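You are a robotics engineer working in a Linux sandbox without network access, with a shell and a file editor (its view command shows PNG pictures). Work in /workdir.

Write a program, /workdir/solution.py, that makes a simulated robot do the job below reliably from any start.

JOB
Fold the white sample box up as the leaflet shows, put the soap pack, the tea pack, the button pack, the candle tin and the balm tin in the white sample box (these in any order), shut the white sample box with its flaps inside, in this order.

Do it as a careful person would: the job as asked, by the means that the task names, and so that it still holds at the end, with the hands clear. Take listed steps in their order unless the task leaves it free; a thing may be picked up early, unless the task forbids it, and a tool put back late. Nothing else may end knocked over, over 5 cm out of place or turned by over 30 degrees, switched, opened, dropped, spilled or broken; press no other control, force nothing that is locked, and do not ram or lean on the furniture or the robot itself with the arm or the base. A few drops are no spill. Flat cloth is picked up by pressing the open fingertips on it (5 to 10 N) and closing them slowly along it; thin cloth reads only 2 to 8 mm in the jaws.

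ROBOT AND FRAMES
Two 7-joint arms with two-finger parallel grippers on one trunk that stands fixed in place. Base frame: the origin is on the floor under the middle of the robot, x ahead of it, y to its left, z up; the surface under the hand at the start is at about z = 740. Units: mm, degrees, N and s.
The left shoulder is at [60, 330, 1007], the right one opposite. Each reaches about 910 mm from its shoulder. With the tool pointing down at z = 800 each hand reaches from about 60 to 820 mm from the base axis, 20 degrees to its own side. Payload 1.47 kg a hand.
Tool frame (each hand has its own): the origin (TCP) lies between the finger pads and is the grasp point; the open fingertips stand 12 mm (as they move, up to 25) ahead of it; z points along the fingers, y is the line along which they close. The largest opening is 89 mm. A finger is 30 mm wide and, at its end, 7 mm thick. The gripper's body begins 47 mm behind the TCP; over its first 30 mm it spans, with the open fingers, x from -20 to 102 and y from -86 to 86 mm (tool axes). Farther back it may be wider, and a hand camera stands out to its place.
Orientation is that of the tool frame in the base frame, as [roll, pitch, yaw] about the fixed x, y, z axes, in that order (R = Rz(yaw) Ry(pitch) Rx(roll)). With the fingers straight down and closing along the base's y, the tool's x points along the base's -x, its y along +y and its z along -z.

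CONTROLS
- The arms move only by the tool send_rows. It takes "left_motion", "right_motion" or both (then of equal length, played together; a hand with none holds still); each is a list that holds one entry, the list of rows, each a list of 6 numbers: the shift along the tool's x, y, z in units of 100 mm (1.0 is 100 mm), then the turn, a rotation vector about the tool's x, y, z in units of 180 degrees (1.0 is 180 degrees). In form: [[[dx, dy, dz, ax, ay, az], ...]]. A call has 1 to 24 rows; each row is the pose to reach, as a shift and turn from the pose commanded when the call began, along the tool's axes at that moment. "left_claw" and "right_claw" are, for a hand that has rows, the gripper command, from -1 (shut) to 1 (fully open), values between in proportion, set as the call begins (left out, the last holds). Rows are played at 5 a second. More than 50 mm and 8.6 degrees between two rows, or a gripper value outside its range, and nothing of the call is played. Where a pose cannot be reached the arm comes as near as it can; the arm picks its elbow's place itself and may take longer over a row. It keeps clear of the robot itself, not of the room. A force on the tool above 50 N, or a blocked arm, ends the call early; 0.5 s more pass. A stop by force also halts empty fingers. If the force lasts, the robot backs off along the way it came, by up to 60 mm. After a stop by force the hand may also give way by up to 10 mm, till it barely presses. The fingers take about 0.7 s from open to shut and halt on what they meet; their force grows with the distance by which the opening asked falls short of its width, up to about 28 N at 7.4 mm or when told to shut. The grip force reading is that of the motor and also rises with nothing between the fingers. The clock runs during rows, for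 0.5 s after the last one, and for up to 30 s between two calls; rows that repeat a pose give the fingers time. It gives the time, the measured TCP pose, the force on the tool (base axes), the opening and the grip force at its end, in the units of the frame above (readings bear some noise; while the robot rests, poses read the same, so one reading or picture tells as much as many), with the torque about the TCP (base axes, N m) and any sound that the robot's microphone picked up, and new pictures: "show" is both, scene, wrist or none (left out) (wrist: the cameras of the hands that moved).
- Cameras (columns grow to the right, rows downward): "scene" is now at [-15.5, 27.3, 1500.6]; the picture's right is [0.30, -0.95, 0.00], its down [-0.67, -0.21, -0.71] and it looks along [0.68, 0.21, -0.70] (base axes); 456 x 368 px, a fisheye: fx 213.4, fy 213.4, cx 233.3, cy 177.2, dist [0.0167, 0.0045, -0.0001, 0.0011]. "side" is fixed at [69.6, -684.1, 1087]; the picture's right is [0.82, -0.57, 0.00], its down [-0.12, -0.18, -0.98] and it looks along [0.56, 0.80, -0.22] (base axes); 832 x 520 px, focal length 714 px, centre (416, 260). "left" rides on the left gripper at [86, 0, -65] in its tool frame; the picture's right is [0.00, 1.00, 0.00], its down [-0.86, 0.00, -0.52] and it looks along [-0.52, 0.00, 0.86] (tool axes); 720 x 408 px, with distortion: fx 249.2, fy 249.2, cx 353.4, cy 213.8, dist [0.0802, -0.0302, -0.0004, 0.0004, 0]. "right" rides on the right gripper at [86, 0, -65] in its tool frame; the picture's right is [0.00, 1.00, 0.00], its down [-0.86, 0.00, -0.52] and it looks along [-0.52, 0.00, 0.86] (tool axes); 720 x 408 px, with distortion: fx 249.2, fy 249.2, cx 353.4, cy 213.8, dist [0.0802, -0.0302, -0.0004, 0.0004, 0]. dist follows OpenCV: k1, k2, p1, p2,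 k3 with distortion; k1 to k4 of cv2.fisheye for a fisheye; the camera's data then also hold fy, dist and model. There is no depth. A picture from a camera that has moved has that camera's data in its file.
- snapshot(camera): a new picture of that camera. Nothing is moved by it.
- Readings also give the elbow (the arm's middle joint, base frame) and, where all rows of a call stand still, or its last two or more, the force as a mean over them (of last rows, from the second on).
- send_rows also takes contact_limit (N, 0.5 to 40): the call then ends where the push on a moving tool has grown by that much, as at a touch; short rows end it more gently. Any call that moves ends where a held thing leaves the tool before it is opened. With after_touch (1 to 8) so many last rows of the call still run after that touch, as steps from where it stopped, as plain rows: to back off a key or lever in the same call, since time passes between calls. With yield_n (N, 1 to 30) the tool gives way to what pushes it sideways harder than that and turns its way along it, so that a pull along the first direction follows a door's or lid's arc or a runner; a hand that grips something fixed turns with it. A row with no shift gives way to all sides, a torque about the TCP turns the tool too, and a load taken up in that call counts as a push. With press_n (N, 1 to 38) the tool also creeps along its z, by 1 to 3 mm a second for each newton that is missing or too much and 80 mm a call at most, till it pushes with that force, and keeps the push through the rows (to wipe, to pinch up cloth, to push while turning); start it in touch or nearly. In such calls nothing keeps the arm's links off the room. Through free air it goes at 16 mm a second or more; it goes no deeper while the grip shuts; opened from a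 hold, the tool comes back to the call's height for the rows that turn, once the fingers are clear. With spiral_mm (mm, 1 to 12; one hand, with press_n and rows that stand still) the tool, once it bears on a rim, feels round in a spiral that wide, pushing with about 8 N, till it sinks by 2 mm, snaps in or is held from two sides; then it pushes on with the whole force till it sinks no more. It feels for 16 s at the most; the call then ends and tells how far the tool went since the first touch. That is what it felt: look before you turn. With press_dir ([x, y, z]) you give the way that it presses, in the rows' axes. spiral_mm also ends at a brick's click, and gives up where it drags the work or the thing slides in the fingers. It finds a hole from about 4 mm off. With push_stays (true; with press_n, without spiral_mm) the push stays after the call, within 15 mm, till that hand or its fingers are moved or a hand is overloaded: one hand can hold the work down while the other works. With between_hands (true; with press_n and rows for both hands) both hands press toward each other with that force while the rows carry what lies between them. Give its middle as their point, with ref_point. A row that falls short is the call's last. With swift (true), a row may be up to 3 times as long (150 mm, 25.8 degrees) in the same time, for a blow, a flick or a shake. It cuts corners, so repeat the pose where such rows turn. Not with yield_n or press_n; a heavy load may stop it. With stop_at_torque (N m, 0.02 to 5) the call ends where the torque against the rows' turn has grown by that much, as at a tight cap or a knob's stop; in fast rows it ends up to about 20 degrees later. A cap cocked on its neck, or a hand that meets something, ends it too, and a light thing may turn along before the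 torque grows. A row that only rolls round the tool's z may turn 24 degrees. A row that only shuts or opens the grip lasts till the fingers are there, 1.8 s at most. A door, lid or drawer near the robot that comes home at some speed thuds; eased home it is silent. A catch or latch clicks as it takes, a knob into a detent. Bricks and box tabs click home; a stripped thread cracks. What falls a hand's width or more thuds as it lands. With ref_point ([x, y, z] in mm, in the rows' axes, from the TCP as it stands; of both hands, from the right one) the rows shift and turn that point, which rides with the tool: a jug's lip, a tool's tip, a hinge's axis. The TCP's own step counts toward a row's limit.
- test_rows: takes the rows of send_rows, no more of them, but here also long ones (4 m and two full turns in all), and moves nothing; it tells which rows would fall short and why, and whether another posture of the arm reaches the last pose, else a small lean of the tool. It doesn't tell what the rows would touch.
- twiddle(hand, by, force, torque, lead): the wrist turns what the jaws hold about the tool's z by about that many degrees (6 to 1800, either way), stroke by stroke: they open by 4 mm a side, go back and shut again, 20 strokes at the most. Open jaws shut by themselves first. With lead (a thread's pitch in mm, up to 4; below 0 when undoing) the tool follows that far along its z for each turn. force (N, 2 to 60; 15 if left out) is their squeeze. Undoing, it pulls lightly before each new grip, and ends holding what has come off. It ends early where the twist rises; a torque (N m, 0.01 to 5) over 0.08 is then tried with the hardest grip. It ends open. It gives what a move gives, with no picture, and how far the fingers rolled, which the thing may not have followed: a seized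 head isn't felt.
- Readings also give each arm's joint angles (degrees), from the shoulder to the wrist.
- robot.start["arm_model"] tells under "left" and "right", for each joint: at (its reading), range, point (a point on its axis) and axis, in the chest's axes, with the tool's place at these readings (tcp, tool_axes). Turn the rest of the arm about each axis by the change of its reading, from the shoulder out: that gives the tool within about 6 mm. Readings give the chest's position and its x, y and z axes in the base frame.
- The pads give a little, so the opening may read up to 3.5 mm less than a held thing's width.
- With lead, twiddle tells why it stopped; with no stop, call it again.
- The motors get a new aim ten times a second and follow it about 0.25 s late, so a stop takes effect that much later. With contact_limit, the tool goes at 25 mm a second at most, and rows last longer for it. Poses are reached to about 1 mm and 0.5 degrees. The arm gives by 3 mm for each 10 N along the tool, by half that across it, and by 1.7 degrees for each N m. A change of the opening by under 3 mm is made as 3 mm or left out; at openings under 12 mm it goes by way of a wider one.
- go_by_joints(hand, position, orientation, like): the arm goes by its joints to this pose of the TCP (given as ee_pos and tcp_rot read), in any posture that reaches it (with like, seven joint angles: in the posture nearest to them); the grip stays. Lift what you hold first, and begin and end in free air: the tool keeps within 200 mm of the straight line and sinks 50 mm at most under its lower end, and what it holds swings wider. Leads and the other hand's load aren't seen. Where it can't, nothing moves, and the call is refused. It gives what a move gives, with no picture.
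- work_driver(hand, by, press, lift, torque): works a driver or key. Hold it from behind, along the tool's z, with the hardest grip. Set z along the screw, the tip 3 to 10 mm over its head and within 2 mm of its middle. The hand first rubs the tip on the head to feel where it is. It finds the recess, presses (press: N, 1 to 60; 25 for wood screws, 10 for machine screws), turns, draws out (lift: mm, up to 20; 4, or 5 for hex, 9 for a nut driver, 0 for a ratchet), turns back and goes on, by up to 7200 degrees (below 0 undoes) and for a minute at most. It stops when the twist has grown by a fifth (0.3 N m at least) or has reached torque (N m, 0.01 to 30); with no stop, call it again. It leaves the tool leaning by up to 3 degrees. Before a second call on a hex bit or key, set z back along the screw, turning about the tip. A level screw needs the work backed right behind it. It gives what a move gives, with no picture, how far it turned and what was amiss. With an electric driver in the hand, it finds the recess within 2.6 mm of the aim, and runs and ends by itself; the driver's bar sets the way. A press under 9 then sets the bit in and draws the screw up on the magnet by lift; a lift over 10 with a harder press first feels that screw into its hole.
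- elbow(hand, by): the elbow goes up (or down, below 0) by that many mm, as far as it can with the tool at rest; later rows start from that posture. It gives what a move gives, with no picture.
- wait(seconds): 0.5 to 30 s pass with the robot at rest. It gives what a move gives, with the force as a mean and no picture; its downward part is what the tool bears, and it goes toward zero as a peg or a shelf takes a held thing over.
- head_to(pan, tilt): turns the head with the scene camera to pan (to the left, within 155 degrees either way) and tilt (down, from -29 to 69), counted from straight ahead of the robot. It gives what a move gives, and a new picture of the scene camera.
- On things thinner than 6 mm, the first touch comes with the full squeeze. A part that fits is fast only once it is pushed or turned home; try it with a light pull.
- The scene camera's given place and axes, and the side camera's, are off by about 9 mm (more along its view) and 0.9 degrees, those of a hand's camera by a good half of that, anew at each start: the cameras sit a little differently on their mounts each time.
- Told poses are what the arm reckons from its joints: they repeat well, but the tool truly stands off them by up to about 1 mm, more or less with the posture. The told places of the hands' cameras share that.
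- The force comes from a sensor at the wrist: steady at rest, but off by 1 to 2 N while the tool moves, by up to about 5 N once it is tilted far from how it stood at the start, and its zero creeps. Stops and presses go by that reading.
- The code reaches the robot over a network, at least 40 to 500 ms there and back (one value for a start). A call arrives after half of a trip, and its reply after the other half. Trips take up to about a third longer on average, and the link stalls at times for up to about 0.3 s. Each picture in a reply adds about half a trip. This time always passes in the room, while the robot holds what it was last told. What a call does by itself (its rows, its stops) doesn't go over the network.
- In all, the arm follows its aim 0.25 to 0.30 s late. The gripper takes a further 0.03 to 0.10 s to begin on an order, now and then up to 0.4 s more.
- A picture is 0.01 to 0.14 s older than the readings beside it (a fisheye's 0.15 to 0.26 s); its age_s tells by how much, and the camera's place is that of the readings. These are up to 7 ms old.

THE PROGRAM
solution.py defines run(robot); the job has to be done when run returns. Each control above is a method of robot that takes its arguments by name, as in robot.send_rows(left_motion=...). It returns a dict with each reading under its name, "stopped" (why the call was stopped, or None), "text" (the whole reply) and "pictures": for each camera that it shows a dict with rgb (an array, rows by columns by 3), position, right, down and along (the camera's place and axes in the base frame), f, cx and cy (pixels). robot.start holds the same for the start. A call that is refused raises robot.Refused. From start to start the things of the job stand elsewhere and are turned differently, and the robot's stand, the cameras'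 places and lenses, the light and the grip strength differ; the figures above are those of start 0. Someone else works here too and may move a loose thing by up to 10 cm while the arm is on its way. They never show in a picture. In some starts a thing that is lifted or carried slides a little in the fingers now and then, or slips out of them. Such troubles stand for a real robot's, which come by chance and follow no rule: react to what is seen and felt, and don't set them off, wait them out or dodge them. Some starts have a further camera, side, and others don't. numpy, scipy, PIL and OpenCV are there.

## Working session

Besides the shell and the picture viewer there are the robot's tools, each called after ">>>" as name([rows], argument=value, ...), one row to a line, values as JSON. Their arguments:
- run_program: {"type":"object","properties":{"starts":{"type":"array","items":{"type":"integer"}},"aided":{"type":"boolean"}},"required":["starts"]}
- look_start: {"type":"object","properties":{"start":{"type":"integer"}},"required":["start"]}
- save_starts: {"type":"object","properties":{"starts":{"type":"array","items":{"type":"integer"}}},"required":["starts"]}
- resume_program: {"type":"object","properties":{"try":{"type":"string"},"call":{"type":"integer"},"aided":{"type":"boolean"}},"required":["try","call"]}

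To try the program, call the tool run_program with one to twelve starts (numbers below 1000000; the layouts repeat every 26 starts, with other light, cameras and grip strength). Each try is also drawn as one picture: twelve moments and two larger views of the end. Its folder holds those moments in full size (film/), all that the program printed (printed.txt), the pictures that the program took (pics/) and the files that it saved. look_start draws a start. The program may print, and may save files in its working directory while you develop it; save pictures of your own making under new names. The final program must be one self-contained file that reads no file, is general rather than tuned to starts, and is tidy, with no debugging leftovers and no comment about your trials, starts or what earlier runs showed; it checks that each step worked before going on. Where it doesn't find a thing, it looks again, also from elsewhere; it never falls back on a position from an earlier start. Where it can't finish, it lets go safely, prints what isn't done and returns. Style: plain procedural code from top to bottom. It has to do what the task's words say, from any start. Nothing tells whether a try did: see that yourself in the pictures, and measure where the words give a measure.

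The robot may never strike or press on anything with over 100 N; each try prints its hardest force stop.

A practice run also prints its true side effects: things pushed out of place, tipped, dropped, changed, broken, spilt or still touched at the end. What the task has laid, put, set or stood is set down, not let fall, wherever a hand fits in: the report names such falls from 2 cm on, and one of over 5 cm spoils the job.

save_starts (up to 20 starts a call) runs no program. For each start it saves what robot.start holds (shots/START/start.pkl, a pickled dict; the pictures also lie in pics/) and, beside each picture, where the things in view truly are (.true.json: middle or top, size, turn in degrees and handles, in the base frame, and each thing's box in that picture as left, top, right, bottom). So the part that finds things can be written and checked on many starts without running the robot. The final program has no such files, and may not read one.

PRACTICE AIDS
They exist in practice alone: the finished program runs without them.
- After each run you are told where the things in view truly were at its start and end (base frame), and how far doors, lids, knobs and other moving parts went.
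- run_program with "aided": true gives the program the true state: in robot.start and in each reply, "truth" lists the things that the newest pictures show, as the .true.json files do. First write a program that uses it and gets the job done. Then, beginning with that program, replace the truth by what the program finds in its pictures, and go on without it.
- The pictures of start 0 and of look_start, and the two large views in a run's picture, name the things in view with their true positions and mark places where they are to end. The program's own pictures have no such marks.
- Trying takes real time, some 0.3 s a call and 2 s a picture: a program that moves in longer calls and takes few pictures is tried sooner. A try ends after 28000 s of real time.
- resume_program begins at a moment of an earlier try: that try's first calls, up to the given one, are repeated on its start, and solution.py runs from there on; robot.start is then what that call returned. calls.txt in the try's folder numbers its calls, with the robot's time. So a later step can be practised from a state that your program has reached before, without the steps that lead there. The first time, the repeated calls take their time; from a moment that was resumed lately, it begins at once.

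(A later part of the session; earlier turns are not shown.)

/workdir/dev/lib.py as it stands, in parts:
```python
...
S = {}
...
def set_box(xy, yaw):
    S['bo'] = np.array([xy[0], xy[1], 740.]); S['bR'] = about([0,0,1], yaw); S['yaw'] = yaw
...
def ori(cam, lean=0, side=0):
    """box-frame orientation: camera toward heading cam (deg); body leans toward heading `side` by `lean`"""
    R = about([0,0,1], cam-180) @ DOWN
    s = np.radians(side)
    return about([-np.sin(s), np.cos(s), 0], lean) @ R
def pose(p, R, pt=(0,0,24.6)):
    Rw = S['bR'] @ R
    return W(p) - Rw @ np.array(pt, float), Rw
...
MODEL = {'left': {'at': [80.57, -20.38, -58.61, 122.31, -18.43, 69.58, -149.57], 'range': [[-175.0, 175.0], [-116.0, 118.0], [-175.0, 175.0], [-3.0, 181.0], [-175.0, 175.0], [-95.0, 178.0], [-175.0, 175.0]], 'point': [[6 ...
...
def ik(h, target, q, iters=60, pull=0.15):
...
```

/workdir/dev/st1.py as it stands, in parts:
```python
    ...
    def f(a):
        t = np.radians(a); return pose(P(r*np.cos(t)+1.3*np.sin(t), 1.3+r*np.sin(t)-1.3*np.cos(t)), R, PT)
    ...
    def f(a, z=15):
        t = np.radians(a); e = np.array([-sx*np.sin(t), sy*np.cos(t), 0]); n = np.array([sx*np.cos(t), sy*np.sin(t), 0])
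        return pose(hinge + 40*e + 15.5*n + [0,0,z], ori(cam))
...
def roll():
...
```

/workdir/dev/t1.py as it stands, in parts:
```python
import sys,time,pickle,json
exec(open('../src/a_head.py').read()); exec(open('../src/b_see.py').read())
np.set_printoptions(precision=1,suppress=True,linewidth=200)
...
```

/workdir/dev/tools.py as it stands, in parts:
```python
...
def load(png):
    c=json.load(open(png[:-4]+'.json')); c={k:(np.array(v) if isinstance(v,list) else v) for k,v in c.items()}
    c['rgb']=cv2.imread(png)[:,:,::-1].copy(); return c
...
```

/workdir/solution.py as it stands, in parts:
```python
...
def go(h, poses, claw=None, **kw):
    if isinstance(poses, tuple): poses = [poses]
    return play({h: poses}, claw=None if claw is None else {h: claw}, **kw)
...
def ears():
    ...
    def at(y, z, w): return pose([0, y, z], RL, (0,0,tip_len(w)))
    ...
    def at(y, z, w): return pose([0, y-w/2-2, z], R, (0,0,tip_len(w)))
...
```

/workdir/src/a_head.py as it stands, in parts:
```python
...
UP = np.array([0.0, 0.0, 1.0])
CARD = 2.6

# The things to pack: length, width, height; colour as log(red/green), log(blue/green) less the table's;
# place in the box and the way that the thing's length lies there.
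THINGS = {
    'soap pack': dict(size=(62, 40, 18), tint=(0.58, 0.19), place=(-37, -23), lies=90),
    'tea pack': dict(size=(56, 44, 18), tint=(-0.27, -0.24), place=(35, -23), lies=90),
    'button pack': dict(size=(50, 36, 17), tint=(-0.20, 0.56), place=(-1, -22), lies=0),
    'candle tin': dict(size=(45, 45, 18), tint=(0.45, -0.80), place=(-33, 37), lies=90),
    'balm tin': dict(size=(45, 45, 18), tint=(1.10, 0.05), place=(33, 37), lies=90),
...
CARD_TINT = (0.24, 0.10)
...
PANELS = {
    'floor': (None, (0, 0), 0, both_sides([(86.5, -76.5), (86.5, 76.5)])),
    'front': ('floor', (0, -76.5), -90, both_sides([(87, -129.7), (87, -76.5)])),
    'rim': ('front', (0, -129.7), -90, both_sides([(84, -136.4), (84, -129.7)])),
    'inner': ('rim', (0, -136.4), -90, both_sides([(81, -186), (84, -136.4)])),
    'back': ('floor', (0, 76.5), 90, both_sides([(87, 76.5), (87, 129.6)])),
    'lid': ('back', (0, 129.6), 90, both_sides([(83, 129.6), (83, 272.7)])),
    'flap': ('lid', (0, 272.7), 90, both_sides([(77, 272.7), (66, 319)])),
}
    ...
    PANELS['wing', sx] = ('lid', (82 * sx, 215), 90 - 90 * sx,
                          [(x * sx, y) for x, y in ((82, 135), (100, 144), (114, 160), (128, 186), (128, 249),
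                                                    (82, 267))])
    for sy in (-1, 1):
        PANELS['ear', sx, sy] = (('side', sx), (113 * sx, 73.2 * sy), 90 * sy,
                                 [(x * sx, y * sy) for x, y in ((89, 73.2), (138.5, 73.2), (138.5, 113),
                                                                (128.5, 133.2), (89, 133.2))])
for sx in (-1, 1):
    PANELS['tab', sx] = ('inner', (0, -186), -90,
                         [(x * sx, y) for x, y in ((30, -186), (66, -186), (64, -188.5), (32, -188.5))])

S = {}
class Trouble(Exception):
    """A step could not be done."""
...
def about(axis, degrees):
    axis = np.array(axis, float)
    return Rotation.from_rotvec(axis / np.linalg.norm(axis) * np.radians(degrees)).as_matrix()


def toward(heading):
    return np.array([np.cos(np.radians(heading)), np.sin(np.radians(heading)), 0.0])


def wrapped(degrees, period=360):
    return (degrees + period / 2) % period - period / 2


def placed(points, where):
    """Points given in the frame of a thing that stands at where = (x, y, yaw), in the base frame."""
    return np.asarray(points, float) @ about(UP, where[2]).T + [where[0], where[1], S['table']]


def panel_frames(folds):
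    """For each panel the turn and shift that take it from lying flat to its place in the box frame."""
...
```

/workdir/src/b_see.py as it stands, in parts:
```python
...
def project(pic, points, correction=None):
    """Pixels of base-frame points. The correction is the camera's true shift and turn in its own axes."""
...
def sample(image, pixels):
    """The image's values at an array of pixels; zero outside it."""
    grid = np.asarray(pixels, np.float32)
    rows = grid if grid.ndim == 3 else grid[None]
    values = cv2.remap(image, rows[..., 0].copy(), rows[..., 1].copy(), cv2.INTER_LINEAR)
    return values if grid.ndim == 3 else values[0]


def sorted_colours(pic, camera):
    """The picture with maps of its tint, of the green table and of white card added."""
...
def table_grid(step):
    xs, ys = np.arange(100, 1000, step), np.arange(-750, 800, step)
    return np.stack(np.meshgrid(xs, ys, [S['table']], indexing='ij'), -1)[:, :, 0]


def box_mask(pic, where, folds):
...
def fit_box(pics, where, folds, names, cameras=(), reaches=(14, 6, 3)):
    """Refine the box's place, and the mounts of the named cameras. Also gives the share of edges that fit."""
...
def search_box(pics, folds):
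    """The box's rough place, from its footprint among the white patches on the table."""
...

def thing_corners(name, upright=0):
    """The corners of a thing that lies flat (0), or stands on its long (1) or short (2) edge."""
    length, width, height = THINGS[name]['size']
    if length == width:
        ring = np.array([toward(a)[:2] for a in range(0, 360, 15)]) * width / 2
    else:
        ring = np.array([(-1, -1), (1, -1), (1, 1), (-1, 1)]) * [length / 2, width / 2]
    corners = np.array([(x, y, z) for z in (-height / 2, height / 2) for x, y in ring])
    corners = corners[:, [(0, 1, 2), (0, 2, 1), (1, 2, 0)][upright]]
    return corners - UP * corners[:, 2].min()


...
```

```bash
cd /workdir/dev; cat > t3.py <<'EOF'
from lib import *
S['model']=MODEL; S['chest']=np.array([0,0,1007.]); set_box((0,0),0)
for off in (0,35,45):
  o=[]
  for lean in (0,15,30,40,50,60,70):
    lo,hi=600,950
    for k in range(8):
        d=(lo+hi)/2; az=22; hd=az+off
        p=np.array([60,-330,0])+d*np.array([np.cos(np.radians(az)),np.sin(np.radians(az)),0])+[0,0,4+15*np.sin(np.radians(lean))]
        q,err,m,el=ik('right',pose(p,ori(hd,lean,hd+180),(0,0,23)),[20,60,0,40,0,75,0],iters=120,pull=0.03)
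        if err<1: lo=d; qq=q
        else: hi=d
    o.append('%d:%d (J4 %.0f J2 %.0f J6 %.0f)'%(lean,lo,qq[3],qq[1],qq[5]))
  print(off,o)
m=MODEL['right']; print(np.linalg.norm(np.subtract(m['point'][2],m['point'][0])),np.linalg.norm(np.subtract(m['point'][3],m['point'][0])),np.linalg.norm(np.subtract(m['point'][4],m['point'][3])),np.subtract(m['tcp'],m['point'][5]))
EOF
python3 t3.py
```

```text
0 ['0:724 (J4 26 J2 77 J6 76)', '15:791 (J4 26 J2 80 J6 59)', '30:847 (J4 24 J2 84 J6 41)', '40:873 (J4 23 J2 88 J6 29)', '50:889 (J4 23 J2 92 J6 15)', '60:895 (J4 27 J2 94 J6 -1)', '70:887 (J4 24 J2 100 J6 -14)']
35 ['0:724 (J4 26 J2 77 J6 76)', '15:779 (J4 23 J2 81 J6 64)', '30:824 (J4 21 J2 85 J6 51)', '40:846 (J4 23 J2 88 J6 43)', '50:862 (J4 21 J2 92 J6 36)', '60:872 (J4 25 J2 96 J6 30)', '70:874 (J4 26 J2 98 J6 27)']
45 ['0:724 (J4 26 J2 78 J6 76)', '15:770 (J4 26 J2 79 J6 65)', '30:809 (J4 25 J2 84 J6 55)', '40:826 (J4 27 J2 85 J6 48)', '50:840 (J4 24 J2 90 J6 44)', '60:848 (J4 25 J2 95 J6 41)', '70:850 (J4 23 J2 100 J6 41)']
293.0357486724103 297.626695711255 351.1339772793285 [  65.6   38.3 -246.8]
```

```bash
cd /workdir/runs; sed -n '/^def run/,$p' 024_start4/solution.py; cat 024_start4/printed.txt | cut -c1-190; echo; sed -n '/^def run/,$p' 026_start4/solution.py; cut -c1-190 026_start4/printed.txt; sed -n '/^def run/,$p' 027_start4/solution.py; cut -c1-190 027_start4/printed.txt;  sed -n '/^def run/,$p' 028_start4/solution.py; head -12 028_start4/printed.txt | cut -c1-190
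```

```text
def run(robot):
    begin(robot); where('box')
    for worker, holder, s in ((Rr, L, 1), (L, Rr, -1)):
        out = 0 if s > 0 else 180
        P, o = frame(out, (86.5*s, 0))
        play({holder: [pose([-58*s,0,75], ori(out+180))], worker: [pose(P(30, 75), ori(out), PT)]})
        play({holder: [pose([-58*s,0,7], ori(out+180))], worker: [pose(P(30, 36), ori(out), PT)]}, step=25)
        pin(holder, 25)
        fold_arc(worker, out, (86.5*s, 0), 42, 60, 153); state('over', (worker,), hands=(holder, worker)); note(S['robot'].wait(seconds=10)); state('over', (worker,), hands=(holder, worker))
        fold_arc(worker, out, (86.5*s, 0), 42, 153, 60); state('free', (worker,), hands=(holder, worker))
        play({holder: [pose([-58*s,0,75], ori(out+180))], worker: [pose(P(45, 75), ori(out), PT)]}, step=25)
        where('box')
    play({L: [pose([-58,0,90], ori(180))], Rr: [pose([150,-60,90], ori(0))]})
    ears()
    front()
box [462.0, 107.0, 741.0] -10.0
over | LS=79 RS=142 RF=-14 RB=-14 | box [0. 0. 1.] 0 tilt 0 ?IW,LID,LW,RW,FL l [-57.6  -0.5   2.4] F[-3.5  0.  26.3] r [69.5 -0.9 28.9] F[ 5.9 -2.5  8.4]
over | LS=79 RS=144 RF=-22 RB=-22 | box [0. 0. 1.] 0 tilt 0 ?IW,LID,LW,RW,FL l [-57.6  -0.5   2.4] F[-3.5  0.4 26.5] r [67.9 -0.7 27.2] F[ 4.5 -1.8  6.9]
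free | LS=79 RS=86 RF=-9 RB=-9 | box [0. 0. 1.] 0 tilt 0 ?IW,LID,LW,RW,FL l [-57.5  -0.5   2.4] F[-3.7  0.3 26.9] r [123.5  -0.9  37.3] F[-0.1 -0.   0.2]
box [461.0, 108.0, 741.0] -10.0
over | LS=147 RS=86 LF=-28 RF=-9 LB=-28 RB=-9 | box [0. 0. 1.] 0 tilt 0 ?IW,LID,LW,RW,FL r [57.8  0.4  2.2] F[-0.  -1.  24.1] l [-67.2  -1.   26.1] F[-11.    2.9  15.6]
over | LS=149 RS=86 LF=-39 RF=-9 LB=-39 RB=-9 | box [0. 0. 1.] 0 tilt 0 ?IW,LID,LW,RW,FL r [58.   0.4  2.2] F[ 0.1 -0.9 23.8] l [-65.5  -1.   23.8] F[-5.2  1.7  7.4]
free | LS=89 RS=86 LF=-20 RF=-9 LB=-20 RB=-9 | box [0. 0. 1.] 0 tilt 0 ?IW,LID,LW,RW,FL r [58.1  0.4  2.2] F[ 0.1 -1.  23.9] l [-124.    -0.9   37.3] F[ 0.   0.  -0.2]
box [459.0, 106.0, 742.0] -10.0
ear | LS=81 RS=86 RF=-9 LB=155 RB=-9 | box [3. 1. 1.] -1 tilt 0 ?LF,LID,LW,RW,FL r [ 57.2 -40.7   2.3] F[-0.7 -1.7 21.1] l [-55.2  46.1  14.8] F[-0.1  0.4  0. ]
free | LS=80 RS=86 RF=-9 LB=92 | box [3. 1. 1.] -1 tilt 0 ?LF,RB,LID,RW,FL 
ear | LS=80 RS=83 LF=-20 LB=92 RB=145 | box [ 1. -1.  1.] -1 tilt 0 ?RF,LID,LW,RW,FL r [-54.4 -39.6   2.3] F[-0.4 -0.1 19.9] l [54.3 46.6 14.3] F[-0.8  0.4  0. ]
free | LS=80 RS=82 LF=-20 LB=92 RB=86 | box [ 1. -1.  1.] -1 tilt 0 ?RF,LID,LW,RW,FL 
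ear | LS=80 RS=81 RF=144 LB=92 RB=86 | box [ 1. -3.  1.] -1 tilt 0 ?LF,LID,LW,RW,FL l [-55.   39.5   2.3] F[-0.8 -0.  20.3] r [ 51.  -52.4  15.3] F[-0.3 -0.1  0.2]
free | LS=80 RS=81 RF=85 LB=92 RB=86 | box [ 1. -3.  1.] -1 tilt 0 ?LF,LID,LW,RW,FL 
stopped: stopped in row 3 (right hand): the force on the tool passed its limit at 50 N (the readings are from after the stop); the commanded pose is now the measured one
stopped: stopped in row 7 (right hand): the force on the tool passed its limit at 55 N (the readings are from after the stop); the commanded pose is now the measured one
ear | LS=90 RS=81 LF=-8 RF=85 LB=92 RB=86 FW=1 BW=-1 | box [9. 3. 3.] 0 tilt 1 ?IW,LID,LW,RW,FL l [55.9 39.4  6.2] F[-0.4 -0.3 -0.6] r [-91.3 -98.6  43.6] F[-0.7 -0.5  4. ]
stopped: stopped in row 3 (right hand): the force on the tool passed its limit at 50 N (the readings are from after the stop); the commanded pose is now the measured one
free | LS=92 RS=81 LF=3 RF=85 LB=92 RB=85 FW=1 BW=-1 | box [39. 20.  2.] -7 tilt 1 ?IW,LID,LW,RW,FL 
box [501.0, 119.0, 742.0] -17.0
scoop | LS=89 RS=81 LF=-3 LB=92 RB=85 | box [13. -9.  1.] 6 tilt 0 ?RF,LID,LW,RW,FL r [   0.7 -136.4   28.1] F[-0.2  0.   0.4]

def run(robot):
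    begin(robot); where('box')
    front2(); roll(); snap('side')
box [457.0, 107.0, 741.0] -10.0
ear top 57.26628968694172
touch | LS=78 RS=80 LB=87 RB=87 | box [ 0. -1.  1.] 0 tilt 0 ?LF,RF,LW,RW,FL l [ 0.5 71.4 45.5] F[-0.3  0.  -0.7]
78 | LS=83 RS=84 LB=91 RB=91 | box [ 0. -1.  1.] 0 tilt 0 ?LF,RF,LW,RW,FL l [ 0.8 68.7 45.2] F[-0.6  0.8  2.7]
68 | LS=88 RS=88 LB=103 RB=104 | box [ 0. -1.  1.] 0 tilt 0 ?LF,RF,LW,RW,FL l [ 0.7 58.1 44.3] F[-0.1  0.2  2.7]
held | LS=92 RS=84 LF=87 LB=102 RB=96 | box [ 0. -1.  1.] 0 tilt 0 ?RF,FW,LW,RW,FL l [-12.   58.9  17.8] F[-0.6 -0.5  4.5]
scoop | LS=92 RS=86 LF=88 LB=101 RB=97 FW=13 WT=9 IW=8 | box [0. 4. 1.] 1 tilt 0 ?RF,LID,LW,RW,FL r [   0.1 -179.7   15.3] F[ 0.4 -3.4  0.3]
up | LS=92 LF=89 RF=89 LB=102 RB=98 FW=82 WT=7 IW=6 | box [0. 4. 1.] 2 tilt 0 ?RS,LID,LW,RW,FL r [  0.  -91.6  87.4] F[-0.2 -1.1  1.2] l [-16.3  62.   10.4] F[-0.2  3.9 15.7]
30 | LS=92 LF=90 RF=90 LB=102 RB=100 FW=90 WT=12 IW=10 | box [2. 5. 1.] 3 tilt 0 ?RS,LID,LW,RW,FL r [  1.  -72.   88.5] F[ 1.2 -2.4  0.5]
60 | LS=92 LF=90 RF=92 LB=103 RB=100 FW=90 WT=41 IW=13 | box [2. 5. 1.] 3 tilt 0 ?RS,LID,LW,RW,FL r [  0.9 -54.5  76.5] F[-0.4 -2.3  3.1]
80 | LS=92 LF=90 RF=94 LB=103 RB=100 FW=90 WT=64 IW=13 | box [2. 5. 1.] 3 tilt 0 ?RS,LID,LW,RW,FL r [  0.5 -47.9  64.2] F[-0.1 -0.5  3.6]
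92 | LS=92 LF=90 RF=94 LB=103 RB=100 FW=90 WT=68 IW=18 | box [2. 5. 1.] 3 tilt 0 ?RS,LID,LW,RW,FL r [  0.6 -46.8  59.2] F[-1.7 -2.1  8.9]
free | LS=92 RS=86 LF=90 LB=103 RB=100 FW=51 WT=40 IW=6 | box [2. 5. 1.] 3 tilt 0 ?RF,LID,LW,RW,FL 
(-110, 77) | LS=92 LF=90 RF=89 LB=103 RB=100 FW=53 WT=40 IW=6 | box [2. 5. 1.] 3 tilt 0 ?RS,LID,LW,RW,FL r [  -0.3 -134.4   76.2] F[0.  0.  0.3]
(-72, 77) | LS=92 LF=90 RF=89 LB=103 RB=100 FW=77 WT=46 IW=7 | box [2. 5. 1.] 3 tilt 0 ?RS,LID,LW,RW,FL r [  0.3 -96.   76.8] F[-0.5 -0.5  0.8]
(-48, 66) | LS=92 LF=90 RF=93 LB=103 RB=100 FW=90 WT=59 IW=10 | box [2. 5. 1.] 3 tilt 0 ?RS,LID,LW,RW,FL r [ -0.3 -72.4  65.6] F[-1.  -1.   1.9]
(-40, 55) | LS=92 LF=90 RF=94 LB=103 RB=100 FW=90 WT=66 IW=15 | box [2. 5. 1.] 3 tilt 0 ?RS,LID,LW,RW,FL r [ -0.1 -62.7  57.3] F[-0.7  0.1  4.3]
(-39, 42) | LS=92 LF=90 RF=94 LB=103 RB=100 FW=90 WT=72 IW=26 | box [2. 5. 1.] 3 tilt 0 ?RS,LID,LW,RW,FL r [ -0.1 -57.9  47.9] F[-1.8  3.4  7.7]
(-39, 28) | LS=92 LF=90 RF=89 LB=103 RB=101 FW=86 WT=79 IW=41 | box [2. 5. 1.] 3 tilt 0 ?RS,LID,LW,RW,FL r [  0.2 -56.9  34.6] F[-0.7  4.6  7.7]
stopped: stopped in row 3 (right hand): the held thing left the tool; the commanded pose is now the measured one
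30 | LS=92 LF=90 RF=89 LB=103 RB=101 FW=88 WT=84 IW=63 | box [2. 4. 1.] 3 tilt 0 ?RS,LID,LW,RW,FL r [  0.3 -61.4  25.5] F[0.1 2.2 1.1]
30.8 0.6
18 | LS=91 LF=90 RF=90 LB=102 RB=100 FW=89 WT=85 IW=80 | box [1. 3. 1.] 2 tilt 0 ?RS,LID,LW,RW,FL r [ -0.6 -67.1  23.3] F[-0.4  5.7  2.8]
19.2 2.6
10 | LS=91 LF=90 RF=90 LB=102 RB=98 FW=89 WT=77 IW=92 | box [1. 1. 1.] 2 tilt 0 ?RS,LID,LW,RW,FL r [ -1.6 -69.9  23.6] F[-2.8  5.   6.1]
16.0 15.6
0 | LS=92 LF=90 RF=90 LB=102 RB=98 FW=90 WT=70 IW=106 | box [1. 1. 1.] 2 tilt 0 ?RS,LID,LW,RW,FL r [ -1.8 -71.5  23.7] F[-3.3  2.2  6.3]
13.1 27.6
open | LS=92 LF=90 RF=89 LB=102 RB=97 FW=88 WT=68 IW=92 | box [1. 1. 1.] 2 tilt 0 ?RS,LID,LW,RW,FL r [ -1.9 -72.9  24. ] F[-0.2  1.6  1.6]
def run(robot):
    begin(robot); set_box([458,108], -8)
    go(L, pose(tipbox(L)+[5,0,70], rbox(L)), step=10); print('L width', S['last']['left_gripper_width']); go(L, pose(tipbox(L)+[0,60,30], rbox(L)), claw=-1); print('L width', S['last']['left_gripper_width'])
    state('L gone', ('right',), hands=(Rr,)); snap('side')
    R = ori(0)
    def at(x, z, w): return pose([x, -73.2, z], R, (0,0,25))
    go(Rr, [at(0, 24, 22)]*2, claw=claw_of(22)); state('open', ('right',), hands=(Rr,))
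    go(Rr, [at(0, 8, 22)], step=4); state('low', ('right',), hands=(Rr,))
    go(Rr, [at(0, 8, 22)]*6, claw=-1); state('shut', ('right',), hands=(Rr,)); print(S['last']['right_gripper_width'], S['last']['right_finger_force'], extra(S['last']))
    go(Rr, [at(0, 8, 22)]*2, claw=claw_of(22)); state('open', ('right',), hands=(Rr,)); print(extra(S['last']))
    snap('side')
L width 67.3
L width 0.0
L gone | LS=92 RS=88 LF=90 RF=90 LB=87 FW=90 WT=70 IW=110 | box [ 4. -1.  2.] -2 tilt 0 ?RB,LID,LW,RW,FL r [ -2.9 -75.   23.2] F[-1.4  0.9  7.4]
open | LS=91 RS=88 LF=90 RF=90 LB=87 FW=90 WT=70 IW=108 | box [ 4. -2.  2.] -2 tilt 0 ?RB,LID,LW,RW,FL r [  1.8 -77.   20.8] F[-0.2  0.2  0.1]
low | LS=91 RS=88 LF=90 RF=90 LB=87 FW=90 WT=70 IW=108 | box [ 4. -2.  2.] -2 tilt 0 ?RB,LID,LW,RW,FL r [ -0.9 -72.1   7.8] F[-0.2  0.4  0.3]
shut | LS=91 RS=88 LF=90 RF=90 LB=87 FW=90 WT=71 IW=110 | box [5. 1. 2.] -1 tilt 0 ?RB,LID,LW,RW,FL r [  0.6 -73.3   9.2] F[-0.2 -0.   0.5]
9.1 27.5 []
open | LS=91 RS=88 LF=90 RF=90 LB=87 FW=90 WT=71 IW=108 | box [ 4. -0.  2.] -1 tilt 0 ?RB,LID,LW,RW,FL r [  0.6 -73.7   9. ] F[-0.2  0.2  0.3]
[]
def run(robot):
    begin(robot); where('box')
    up(Rr, 75); go(Rr, pose([0,-73.2,70], ori(0)), claw=-1); go(Rr, pose([0,-73.2,50], ori(0)), contact_limit=2); print(tipbox(Rr))
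    pin(Rr, 30); state('top', ('right',), hands=(Rr,)); up(Rr, 90); state('free', ('right',), hands=(Rr,))
    travel(L, pose([-100,250,120], ori(180)))
    park('tea pack', (380,-400)); park('soap pack', (470,-400)); park('button pack', (560,-400)); park('candle tin', (650,-350)); park('balm tin', (650,-270))
    where('box'); move_box((470,-110), 0)
    crease(L, Rr, 180, (-82,215), 46, (55,215,0), 140)
    crease(Rr, L, 0, (82,215), 46, (-55,215,0), 140)
    up(L, 120); go(Rr, pose([50,100,120], ori(-90))); travel(L, pose([0,330,120], ori(90)))
    crease(L, Rr, 90, (0,272.7), 46.3, (0,145,0), 135)
    snap('side')
box [462.0, 107.0, 742.0] -9.0
[ -0.6 -73.4  57.4]
  >> heard: click, click
top | LS=89 RS=89 RF=91 LB=87 RB=87 FW=90 WT=84 IW=95 | box [1. 0. 1.] 0 tilt 0 ?LF,LID,LW,RW,FL r [ -0.1 -71.6  55.5] F[-0.2  0.1 28.9]
free | LS=89 RS=89 RF=90 LB=87 RB=87 FW=90 WT=84 IW=95 | box [-2. -3.  2.] 0 tilt 0 ?LF,LID,LW,RW,FL r [ -0.8 -72.8  88.3] F[-0.5  0.1  0.4]
tea pack 43.1 [-0.2  0.1  0.6]
[-0.7  0.2  0.2]
soap pack 0.0 [-0.3  0.2  0.2]
[-0.   0.3  0.2]
button pack 35.5 [-0.3  0.2  0.4]
[-0.3  0.2  0.1]
candle tin 45.2 [-0.1 -0.   0.3]
```

```bash
cd /workdir/src; python3 - <<'EOF'
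s=open('a_head.py').read()
s=s.replace("""[(x * sx, y * sy) for x, y in ((89, 73.2), (138.5, 73.2), (138.5, 113),
                                                                (128.5, 133.2), (89, 133.2))])
for sx in (-1, 1):
    PANELS['tab', sx] = ('inner', (0, -186), -90,
                         [(x * sx, y) for x, y in ((30, -186), (66, -186), (64, -188.5), (32, -188.5))])
""","""[(x * sx, y * sy + 0.5) for x, y in ((89, 73.2), (138, 73.2), (138, 113),
                                                                      (128, 133), (89, 133))])
    PANELS['tab', sx] = ('inner', (0, -186), -90,
                         [(x * sx, y) for x, y in ((30, -186), (66, -186), (64, -189), (32, -189))])
""")
s=s.replace("(77, 272.7)","(78, 272.7)").replace("""((82, 135), (100, 144), (114, 160), (128, 186), (128, 249),
                                                    (82, 267))""","""((82, 134.5), (100, 143.5), (114, 160), (127.8, 186),
                                                    (127.8, 249.5), (82, 267.5))""")
s=s.replace("""CARD = 2.6
""","""CARD = 2.6
BASE = (0, 0, 0)

# Points of the shut fingertips in the tool frame: the middle, the edge away from the camera, the edge under it.
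TIP, TOE, HEEL = (0, 0, 24.6), (-15, 0, 24.6), (15, 0, 24.6)
""")
open('a_head.py','w').write(s)
s=open('b_see.py').read()
s=s[:s.index('def thing_corners')]
s+='''def seen_fold(pics, name, angles):
    """The one of these angles of a panel that best explains the pictures; the first where they tell nothing."""
    scores = [sum(np.sum(box_mask(pic, S['box'], {**S['folds'], name: angle}) * (pic['card'] - pic['table']))
                  for pic in pics) for angle in angles]
    return angles[int(np.argmax(scores))]


def thing_corners(name):
    length, width, height = THINGS[name]['size']
    if length == width:
        ring = np.array([toward(a)[:2] for a in range(0, 360, 15)]) * width / 2
    else:
        ring = np.array([(-1, -1), (1, -1), (1, 1), (-1, 1)]) * [length / 2, width / 2]
    return np.array([(x, y, z) for z in (0, height) for x, y in ring])


def thing_patches(pic, name, grid):
    """The outlines, in cells of the grid, of the patches that have the thing's colour; the largest first."""
    pixels = project(pic, grid)
    tint = sample(pic['tint'], pixels)
    own = np.linalg.norm(tint - THINGS[name]['tint'], axis=-1)
    mask = (own < 0.5) & (sample(pic['light'], pixels) > -1.3)
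    for other in [(0, 0), CARD_TINT] + [thing['tint'] for key, thing in THINGS.items() if key != name]:
        mask &= own < np.linalg.norm(tint - other, axis=-1)
    mask = cv2.morphologyEx(mask.astype(np.uint8), cv2.MORPH_OPEN, np.ones((3, 3), np.uint8))
    outlines = cv2.findContours(mask, cv2.RETR_EXTERNAL, cv2.CHAIN_APPROX_NONE)[0]
    return sorted(outlines, key=cv2.contourArea, reverse=True)


def fit_thing(pic, name, near, lift=0.0):
    """The place of a thing near a point, lift above the table, and the share of its outline that fits."""
    length, width, height = THINGS[name]['size']
    top = S['table'] + lift + height
    cells = np.arange(-80, 80, 0.8)
    grid = np.stack(np.meshgrid(near[0] + cells, near[1] + cells, [top], indexing='ij'), -1)[:, :, 0]
    patches = thing_patches(pic, name, grid)
    if not patches or cv2.contourArea(cv2.convexHull(patches[0])) * 0.64 < 0.3 * length * width:
        return None, 0.0
    rim = grid[patches[0][:, 0, 1], patches[0][:, 0, 0]]
    middle = (rim.max(axis=0) + rim.min(axis=0)) / 2
    beyond = rim + 4 * (rim - middle) / np.linalg.norm(rim - middle, axis=1, keepdims=True)
    rim = rim[sample(pic['table'] + pic['card'], project(pic, beyond)) > 0.5][::3, :2]
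    if len(rim) < 12:
        return None, 0.0

    def outline(where):
        rays = placed(thing_corners(name) + UP * lift, where) - pic['position']
        flat = (pic['position'] + rays * ((top - pic['position'][2]) / rays[:, 2:]))[:, :2]
        return flat[cv2.convexHull(np.float32(flat), returnPoints=False)[:, 0]]

    def misses(where):
        corners = outline(where)
        normals = (np.roll(corners, -1, axis=0) - corners)[:, ::-1] * [1, -1]
        normals /= np.linalg.norm(normals, axis=1, keepdims=True)
        return np.max(rim @ normals.T - np.sum(corners * normals, axis=1), axis=1)

    fits = [least_squares(misses, [middle[0], middle[1], yaw], loss='cauchy', f_scale=1.5, max_nfev=25)
            for yaw in ([0] if length == width else range(0, 180, 30))]
    fit = min(fits, key=lambda f: f.cost)
    slack = max(2.5, 2 * np.linalg.norm(middle - pic['position']) / pic['f'])
    whole = cv2.arcLength(np.float32(outline(fit.x)), True) / 2.65
    return fit.x, min(1.0, np.sum(np.abs(fit.fun) < slack) / whole)


def find_thing(pics, name):
    """The place of a thing that lies on the table or in the box, from the picture that shows it best; or None."""
    length, width, height = THINGS[name]['size']
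    grid = table_grid(3) + UP * height
    best = (0.0, None)
    for pic in pics:
        patches = [p for p in thing_patches(pic, name, grid)
                   if 0.25 < cv2.contourArea(cv2.convexHull(p)) * 9 / (length * width) < 3]
        for patch in patches[:3]:
            near = grid[patch[:, 0, 1], patch[:, 0, 0]].mean(axis=0)
            where, share = fit_thing(pic, name, near)
            score = share ** 2 / np.linalg.norm(near - pic['position']) ** 0.5
            if share > 0.4 and score > best[0]:
                best = (score, where)
    return best[1]

'''
open('b_see.py','w').write(s)
EOF
cd ../dev; cat > t4.py <<'EOF'
import sys,time,pickle,json
exec(open('../src/a_head.py').read()); exec(open('../src/b_see.py').read())
np.set_printoptions(precision=0,suppress=True,linewidth=200)
S['table']=740.
for s in range(26):
    S['mount']={c:np.zeros(6) for c in ('left','right','scene','side')}
    st=pickle.load(open(f'../shots/{s}/start.pkl','rb')); t0=time.time()
    P={c:sorted_colours(st['pictures'][c],c) for c in ('left','right','scene')}
    T={}
    for cam in ('left','right','scene'):
        t=json.load(open(f'../shots/{s}/pics/000_{cam}.true.json')); t=t if isinstance(t,list) else t.get('things'); T.update({x['name']:x for x in t})
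    out=[]
    for n in THINGS:
        for cams in (('left','right','scene'),('scene',)):
            w=find_thing([P[c] for c in cams],n)
            if w is None: out.append('--'); continue
            e=w-np.r_[T[n]['centre'][:2],T[n]['yaw']]; e[2]=wrapped(e[2],180)
            out.append(n[:3]+' %.0f,%.0f'%tuple(e[:2])+(',%.0f'%e[2] if 'pack' in n else '') if len(cams)>1 else '(%.0f)'%np.hypot(*e[:2]))
    print(s,' '.join(out),'%.1f'%(time.time()-t0))
EOF
python3 t4.py
```

```text
0 soa 0,-6,2 (4) tea -1,-5,0 (4) but 3,-1,4 -- can -0,-5 -- bal -2,-3 -- 2.0
1 soa 3,-2,0 (34) tea -6,-0,3 (31) but 2,-4,2 -- can 2,-2 -- bal -5,3 -- 1.6
2 soa -0,-1,2 (8) tea -3,0,-4 (9) but -2,-4,1 -- can -5,-11 -- -- -- 2.0
3 soa 6,-2,-3 (11) tea -5,8,-0 (12) but 4,1,1 -- can 1,-4 -- bal -4,-3 -- 2.0
4 soa 4,-3,-4 (9) tea -1,-3,2 (7) but 3,-2,0 -- can 6,-5 -- -- -- 1.7
5 soa 4,-6,-3 (14) tea 2,-5,-2 (17) but 1,-3,-1 -- can 0,-4 -- -- -- 1.8
6 soa -1,6,3 (28) tea -2,8,1 (27) but -7,0,-5 -- can -4,5 -- bal -6,8 -- 1.8
7 soa -3,-8,0 (24) tea -8,-10,-3 (22) but -2,-0,-2 -- can -8,-15 -- bal -8,-9 -- 1.7
8 soa 6,-5,0 (16) tea 8,-2,0 (13) but 1,-6,2 -- can 8,-11 -- bal 3,-8 -- 1.7
9 soa -9,-1,-5 (14) tea -3,-2,-0 (6) but -10,-2,-6 -- can -7,-3 -- -- -- 1.6
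10 soa -8,-4,-0 (25) tea -27,-1,3 (27) but -8,-4,3 -- -- -- bal -9,-6 -- 1.6
11 soa -2,-9,5 (31) tea -3,-7,-0 (21) but -3,-9,1 -- can -1,-7 -- -- -- 1.6
12 soa -2,1,-0 (13) tea 2,1,-1 (8) but 2,1,2 -- can 2,-1 -- -- -- 1.7
13 soa 0,-1,-2 (25) tea -7,-6,1 (18) but -1,-1,0 -- can -8,-7 -- bal -3,-2 -- 1.7
14 soa 3,-7,-0 (9) tea -4,0,-0 (8) but -4,2,-1 -- can -2,-6 -- bal -6,5 -- 1.7
15 soa -11,-6,-11 (16) tea -8,-5,3 (18) but 14,-18,0 -- can 7,-9 -- -- -- 1.8
16 soa 5,2,-1 (6) tea 4,1,1 (3) but 7,0,1 -- can 9,4 -- bal 3,-1 -- 2.6
17 soa -5,-2,-0 (19) tea -9,-4,3 (18) but -11,-10,-3 -- can -9,-6 -- -- -- 1.7
18 soa -6,0,0 (3) tea -6,2,-2 (1) but -8,3,-6 -- can -5,1 -- -- -- 1.7
19 soa -2,5,1 (6) tea -5,4,1 -- but -5,4,5 -- can -2,5 -- bal 5,9 -- 1.8
20 soa -5,8,-0 (3) tea -4,5,-0 (4) but -5,0,-0 -- can -3,6 -- bal -6,4 -- 1.7
21 soa 3,-4,2 (209) tea -0,-2,-2 (7) but -6,-2,1 -- can 1,-2 -- -- -- 1.6
22 soa 4,-4,-1 (22) tea -7,1,-1 (18) but 4,-6,-1 -- can 7,-7 -- bal 4,-2 -- 1.7
23 soa -4,8,5 (39) tea -2,8,-1 (34) but -5,6,-6 -- can -1,6 -- -- -- 1.9
24 soa -2,5,-3 (10) tea -2,3,1 (10) but -2,-5,-2 -- can -1,3 -- -- -- 2.1
25 soa 4,7,0 (19) tea 5,1,0 (17) but 8,7,-1 -- can 6,9 -- bal -3,4 -- 1.9
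```

```bash
cd /workdir/src; python3 - <<'EOF'
s=open('b_see.py').read()
a=s.index('def thing_patches'); b=s.index('def fit_thing')
s=s[:a]+'''def thing_patches(pic, name, grid):
    """The outlines, in cells of the grid, of the patches that have the thing's colour; the largest first."""
    pixels = project(pic, grid)
    tint, lit = sample(pic['tint'], pixels), sample(pic['light'], pixels) > -1.3
    own = np.array(THINGS[name]['tint'])
    depth = tint @ own / (own @ own)
    astray = np.linalg.norm(tint - depth[..., None] * own, axis=-1)
    mask = lit & (depth > 0.52) & (astray < 0.1 + 0.2 * depth * np.linalg.norm(own))
    mask = cv2.morphologyEx(mask.astype(np.uint8), cv2.MORPH_OPEN, np.ones((2, 2), np.uint8))
    patches = []
    for outline in cv2.findContours(mask, cv2.RETR_EXTERNAL, cv2.CHAIN_APPROX_NONE)[0]:
        if len(outline) > 15:
            inside = cv2.drawContours(np.zeros_like(mask), [outline], 0, 1, -1) & mask
            if 0.7 < np.percentile(depth[inside > 0], 75) < (1.25 if name == 'soap pack' else 2):
                patches.append(outline)
    return sorted(patches, key=cv2.contourArea, reverse=True)


'''+s[b:]
s=s.replace("""    beyond = rim + 4 * (rim""","""    slack = max(2.5, 2 * np.linalg.norm(middle - pic['position']) / pic['f'])
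    beyond = rim + 2 * slack * (rim""")
s=s.replace("""    slack = max(2.5, 2 * np.linalg.norm(middle - pic['position']) / pic['f'])
    whole""","""    whole""")
open('b_see.py','w').write(s)
EOF
cd ../dev; python3 t4.py
```

```text
0 soa 2,0,0 (4) tea -0,-4,0 (3) but 4,-1,5 (12) can 0,-4 (2) bal 7,-2 (7) 2.3
1 soa 3,-1,1 (35) tea -5,1,4 (31) but 2,-3,3 (27) can 37,-13 (39) bal 22,-16 (27) 2.1
2 soa -0,1,-0 (6) tea -3,1,-6 (9) but -2,-2,9 (7) can -9,-4 (10) bal -9,-5 (10) 2.3
3 soa 7,-2,0 (15) tea -4,8,-5 (13) but 5,2,0 (15) can -9,7 (7) bal -4,7 (17) 1.9
4 soa -3,-4,-0 (7) tea 3,3,2 (6) but -6,-2,0 (8) can 5,-3 (9) bal 9,-5 (7) 1.5
5 soa 5,-5,-1 (18) tea 2,-4,-1 (18) but 1,-2,-1 (15) can 1,-3 (16) bal 3,-6 (23) 1.3
6 soa 1,-0,0 (27) tea -1,9,1 (26) but -7,0,-9 (44) can -3,6 (39) bal -4,7 (40) 1.4
7 soa -2,-7,0 (22) tea -7,-9,-3 (23) but -1,1,-4 (17) can -4,-11 (13) bal -4,2 (26) 1.5
8 soa 7,-4,-1 (15) tea 9,-2,0 (14) but 0,-5,2 (17) can 3,-6 (16) bal 0,-6 (20) 1.5
9 soa -8,-1,1 (12) tea -2,-1,-0 (6) but -12,-4,-6 (11) can -7,-2 (6) bal -5,-1 (13) 1.3
10 soa -7,-3,1 (20) tea -27,-1,9 (27) but -7,-2,0 (24) can -6,0 (43) bal -7,-4 (26) 1.5
11 soa -3,-8,1 (23) tea -2,-6,-2 (21) but -3,-8,2 (30) can -2,-7 (24) bal -2,-8 (16) 2.2
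12 soa -1,2,-0 (311) tea 3,2,-2 (8) but 0,2,-0 (12) can 2,1 (19) bal 0,1 (12) 2.4
13 soa 1,1,-0 (23) tea -6,-5,2 (19) but -0,0,1 (25) can -7,-7 (21) bal -3,-8 (30) 1.9
14 soa 4,-5,-0 (8) tea -4,1,1 (9) but -3,3,-0 (7) can 7,4 (9) bal -4,5 (7) 1.9
15 soa -10,-6,1 (18) tea 8,-11,-0 (17) but 15,-17,-0 (20) can 8,-8 (17) bal -4,-4 (19) 2.7
16 soa 6,3,0 (5) tea 5,1,-0 (4) but 7,1,-0 (4) can -3,3 (4) bal 8,1 (6) 2.1
17 soa -4,-1,-1 (19) tea -8,-3,3 (19) but 3,1,-4 (16) can -0,1 (12) bal 0,-0 (14) 1.7
18 soa 1,-6,1 (5) tea -5,3,-1 (2) but -9,4,-6 (9) can -6,4 (8) bal -9,5 (13) 1.5
19 soa -2,5,-1 (7) tea -4,5,1 -- but -4,5,5 (1) can -6,4 (3) bal -2,4 (2) 1.3
20 soa -4,8,-0 (1) tea -3,6,0 (4) but 1,-1,32 (2) can -3,7 (3) bal -3,7 (4) 1.6
21 soa 2,-3,-0 (209) tea 1,-2,-2 (9) but -8,-1,-0 (9) can 1,-1 (13) bal -7,0 (10) 1.5
22 soa 5,-4,-0 (24) tea -7,1,-2 (19) but 5,-5,-0 (24) can 6,-5 (30) bal 5,-3 (30) 1.2
23 soa -9,-5,1 (38) tea -1,8,-2 (33) but -5,7,-7 (47) can -1,7 (28) bal 42,-10 (43) 1.4
24 soa -1,5,1 (8) tea -2,4,2 (11) but -2,6,2 (6) can -1,4 (6) bal 4,-4 -- 1.5
25 soa 5,8,0 (19) tea 6,2,0 (18) but 8,8,-1 (19) can 6,9 (16) bal 3,6 (19) 1.3
```

```bash
cd /workdir/src; sed -i "s|score = share \*\* 2 / np.linalg.norm(near - pic\['position'\]) \*\* 0.5|score = share / np.linalg.norm(near - pic['position'])|" b_see.py
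cat > c_move.py <<'EOF'

# ---------------------------------------------------------------- the arms

def act(control, **arguments):
    S['last'] = getattr(S['robot'], control)(**arguments)
    S['clicks'] += sum(line.count('click') for line in S['last']['text'].splitlines() if line.startswith('heard'))
    return S['last']


def look(*cameras):
    return [sorted_colours(S['robot'].snapshot(camera=camera)['pictures'][camera], camera) for camera in cameras]


def tool(point, heading, lean=0, tip=TIP, lean_to=None, frame=None):
    """The pose that puts a point of the fingertips on a point of the box frame (or another frame).

    The hand's camera stands toward heading, and the hand leans that way, or toward lean_to.
    """
    frame = S['box'] if frame is None else frame
    tilt = about(toward(90 + (heading if lean_to is None else lean_to)), lean)
    turn = about(UP, frame[2]) @ tilt @ about(UP, heading) @ np.diag([1.0, -1.0, -1.0])
    return placed(point, frame) - turn @ tip, turn


def open_tip(opening):
    """The point between the fingertips, which draw back as the jaws open."""
    return 0, 0, np.interp(opening, [0, 21.6, 44.8, 67, 88.8], [24.6, 25.3, 23.7, 19.5, 12.6])


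def shifted(pose, shift):
    return pose[0] + about(UP, S['box'][2]) @ np.array(shift, float), pose[1]


def reading(hand):
    last = S['last']
    return np.array(last[hand + '_ee_pos']), Rotation.from_euler('xyz', last[hand + '_tcp_rot'], True).as_matrix()


def fingertip(hand, tip=TIP):
    """Where a point of the fingertips is, in the box frame."""
    position, turn = reading(hand)
    return about(UP, -S['box'][2]) @ (position + turn @ tip - placed([0, 0, 0], S['box']))


def force(hand):
    return about(UP, -S['box'][2]) @ np.array(S['last'][hand + '_force'])


def opening(hand):
    return S['last'][hand + '_gripper_width']


def arm_chain(hand, joints):
    """The tool's pose, and the joints' points and axes, at these joint angles."""
    model = S['robot'].start['arm_model'][hand]
    turn, shift = np.array(S['last']['chest axes'], float).T, np.array(S['last']['chest position'], float)
    points, axes = [], []
    for point, axis, change in zip(np.array(model['point']), model['axis'], np.subtract(joints, model['at'])):
        points.append(turn @ point + shift)
        axes.append(turn @ axis)
        joint = about(axis, change)
        turn, shift = turn @ joint, shift + turn @ (point - joint @ point)
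    return (turn @ model['tcp'] + shift, turn @ np.transpose(model['tool_axes'])), np.array(points), np.array(axes)


def shoulder(hand):
    return arm_chain(hand, S['last'][hand + '_joint angles'])[1][0]


def apart(a, b):
    return np.linalg.norm(a[0] - b[0]), np.degrees(Rotation.from_matrix(a[1].T @ b[1]).magnitude())


def posture(hand, pose):
    """Joint angles for a pose, with the elbow high and the joints off their limits; None if out of reach."""
    low, high = np.array(S['robot'].start['arm_model'][hand]['range']).T
    middle, half = (low + high) / 2, (high - low) / 2
    best = (-np.inf, None)
    for roll in (-120, 0, 120):
        joints = np.array([20 if hand == L else -20, 10, 0, 90, 0, 75, roll], float)
        for step in range(60):
            now, points, axes = arm_chain(hand, joints)
            miss = np.r_[(pose[0] - now[0]) / 300, Rotation.from_matrix(pose[1] @ now[1].T).as_rotvec()]
            jacobian = np.vstack([np.cross(axes, now[0] - points).T / 300, axes.T])
            inverse = jacobian.T @ np.linalg.inv(jacobian @ jacobian.T + 1e-4 * np.eye(6))
            wish = -3 * ((joints - middle) / half) ** 7
            wish[:3] += np.cross(axes[:3], points[3] - points[:3])[:, 2] / 300
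            change = inverse @ miss + (np.eye(7) - inverse @ jacobian) @ wish * (0.15 if step < 50 else 0)
            change *= min(1, 0.35 / (np.abs(change).max() + 1e-9))
            joints = np.clip(joints + np.degrees(change), low + 1, high - 1)
        score = min(np.min(half - np.abs(joints - middle)), 35) + points[3, 2] / 20
        if max(apart(now, pose)) < 1 and score > best[0]:
            best = (score, joints)
    return best[1]


def give(hand):
    """How far the tool yields, in mm for each newton on it: mostly at the shoulder, elbow and wrist."""
    pose, points, axes = arm_chain(hand, S['last'][hand + '_joint angles'])
    jacobian = np.cross(axes, pose[0] - points).T
    return jacobian @ np.diag([1.7, 1.03, 0, 1.08, 0.27, 1.28, 0]) @ jacobian.T * 1e-6 + np.eye(3) / 4


def aim(hand):
    """The pose that the hand is commanded to."""
    position, turn = reading(hand)
    load = np.array(S['last'][hand + '_force'])
    if np.linalg.norm(load) < 3:
        return position, turn
    return position - give(hand) @ load, S['turn'][hand] if hand in S['turn'] else turn


def between(a, b, share):
    turn = Rotation.from_matrix(a[1].T @ b[1]).as_rotvec()
    return a[0] + (b[0] - a[0]) * share, a[1] @ Rotation.from_rotvec(turn * share).as_matrix()


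def move_hands(paths, step=40, jaws=None, **options):
    """Take the hands through their lists of poses together. Gives why they were stopped, or None."""
    rows = {hand: [aim(hand)] for hand in paths}
    for poses in zip(*paths.values()):
        gaps = [apart(rows[hand][-1], pose) for hand, pose in zip(paths, poses)]
        count = max(1, *(int(np.ceil(max(length / step, angle / 7.5))) for length, angle in gaps))
        for hand, pose in zip(paths, poses):
            rows[hand] += [between(rows[hand][-1], pose, (i + 1) / count) for i in range(count)]
    total = len(next(iter(rows.values()))) - 1
    chunk = int(np.ceil(total / np.ceil(total / 22)))
    for first in range(0, total, chunk):
        for hand in paths:
            position, turn = rows[hand][first]
            options[hand + '_motion'] = [[
                [*map(float, turn.T @ (p - position) / 100), *map(float, Rotation.from_matrix(turn.T @ r).as_rotvec() / np.pi)]
                for p, r in rows[hand][first + 1:first + 1 + chunk]]]
            S['turn'][hand] = rows[hand][min(first + chunk, total)][1]
            if jaws is not None:
                options[hand + '_claw'] = float(np.clip(jaws / 44.4 - 1, -1, 1))
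        stopped = act('send_rows', **options)['stopped']
        if stopped:
            for hand in paths:
                del S['turn'][hand]
            trace_stop(stopped)  #T
            return stopped
    for hand in paths:
        length, angle = apart(aim(hand), rows[hand][-1])
        trace_miss(hand, length, angle, options)  #T
        if 'press_n' not in options and (length > 8 or angle > 5):
            raise Trouble(f'the {hand} hand cannot get where it has to')
    return None


def move(hand, *poses, **options):
    return move_hands({hand: poses}, **options)


def set_jaws(hand, width):
    for _ in range(2):
        if not move(hand, *[aim(hand)] * 3, jaws=width):
            return


def rise(hand, height, **options):
    move(hand, shifted(aim(hand), UP * max(0, height - fingertip(hand)[2])), **options)


def travel(hand, pose):
    """Go through free air to a pose, and take a good posture on the way."""
    joints = posture(hand, pose)
    if joints is None:
        raise Trouble(f'the {hand} hand cannot reach that far')
    rise(hand, 140)
    angles = Rotation.from_matrix(pose[1]).as_euler('xyz', degrees=True)
    S['turn'].pop(hand, None)
    try:
        act('go_by_joints', hand=hand, position=pose[0].tolist(), orientation=angles.tolist(), like=joints.tolist())
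    except S['robot'].Refused:
        print('refused', hand)  #T
        move(hand, pose)


def press(hand, poses, newtons, direction, **options):
    """Go through poses while pressing along a direction of the box frame."""
    along = aim(hand)[1].T @ about(UP, S['box'][2]) @ np.array(direction, float)
    return move(hand, *poses, press_n=float(newtons), press_dir=along.tolist(), **options)


def lean_on(hand, newtons, direction, rows=5, **options):
    press(hand, [aim(hand)] * rows, newtons, direction, **options)


def pin(hand, newtons):
    """Press straight down on what lies just under the fingertips, and keep pressing."""
    lean_on(hand, 3, -UP, 4, push_stays=True)
    straight = about(UP, -S['box'][2]) @ give(hand) @ -UP
    straight /= np.linalg.norm(straight)
    lean_on(hand, newtons * -straight[2], straight, 6, push_stays=True)

EOF
cat > d_things.py <<'EOF'

# ---------------------------------------------------------------- looking round

def stand_by(hand):
    """Raise a hand to its own side of the table, from where its camera sees all of it."""
    side = 1 if hand == L else -1
    travel(hand, tool((520, 50 + 350 * side, 260), 90 * side, frame=BASE))


def feel_table():
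    """Touch a bare spot of the table to learn its height."""
    grid = table_grid(6)
    bare = np.max([sample(pic['table'], project(pic, grid)) for pic in look(R, 'scene')], axis=0) > 0.5
    room = np.minimum(cv2.distanceTransform(bare.astype(np.uint8), cv2.DIST_L2, 3) * 6, 90)
    score = room * 10 - np.linalg.norm(grid[..., :2] - [480, -330], axis=-1)
    spot = grid[np.unravel_index(np.argmax(score), score.shape)]
    move(R, tool((spot[0], spot[1], 25), -90, frame=BASE), jaws=0)
    if not move(R, tool((spot[0], spot[1], -25), -90, frame=BASE), contact_limit=2):
        raise Trouble('the table is not where it should be')
    lean_on(R, 3, -UP)
    S['table'] += fingertip(R)[2]
    stand_by(R)


def survey_table(pics):
    """Find the table's near edge, its right edge, and how far ahead it is clear."""
    grid = table_grid(6)
    xs, ys = grid[:, 0, 0], grid[0, :, 1]
    bare = np.max([sample(pic['table'], project(pic, grid)) for pic in pics], axis=0) > 0.5
    S['near'] = xs[np.argmax(bare[:, np.abs(ys) < 420].mean(axis=1) > 0.35)]
    S['right'] = ys[np.argmax(bare[(xs > 350) & (xs < 700)].mean(axis=0) > 0.5)]
    seen = np.max([sample(np.maximum(pic['table'], box_mask(pic, S['box'], {})), project(pic, grid)) for pic in pics], 0)
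    taken = cv2.morphologyEx((seen < 0.5).astype(np.uint8), cv2.MORPH_OPEN, np.ones((15, 15), np.uint8))
    ahead = (xs > 550) & taken[:, (ys > -150) & (ys < 400)].any(axis=1)
    S['far'] = xs[np.argmax(ahead)] if ahead.any() else xs[-1]


def measure_box(*cameras):
    """Measure the box's place by its flat and firm panels; look for it from above if it is not there."""
    frames = panel_frames(S['folds'])
    names = [name for name in PANELS if frames[name][0][2, 2] > 0.999 or name in S['firm']]
    pics = look(*cameras)
    where, share = fit_box(pics, S['box'], S['folds'], names)
    if share < 0.6:
        trace('lost', where, share)  #T
        where, share = fit_box(pics, search_box(pics, S['folds']), S['folds'], names, reaches=(14, 10, 6, 3))
    if share < 0.6:
        stand_by(R)
        stand_by(L)
        pics = look(L, R)
        rough = search_box(pics + look('scene'), S['folds'])
        where, share = fit_box(pics, rough, S['folds'], names, reaches=(14, 10, 6, 3))
    trace_box(where, share)  #T
    if share < 0.35:
        raise Trouble('the box is not to be seen')
    S['box'] = np.array([where[0], where[1], wrapped(where[2])])
    return pics


def locate(name):
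    """Look for a thing from the side, then with the other cameras, then from over the table."""
    stand_by(R)
    where = find_thing(look(R), name)
    if where is None:
        where = find_thing(look(L, 'scene'), name)
    for x, y, heading in ((640, -150, -90), (420, -420, 0), (560, -20, -45), (420, -200, -90)):
        if where is None:
            travel(R, tool((x, y, 300), heading, frame=BASE))
            where = find_thing(look(R, 'scene'), name)
    if where is None:
        raise Trouble(f'the {name} is not to be seen')
    S['things'][name] = where


# ---------------------------------------------------------------- handling the things

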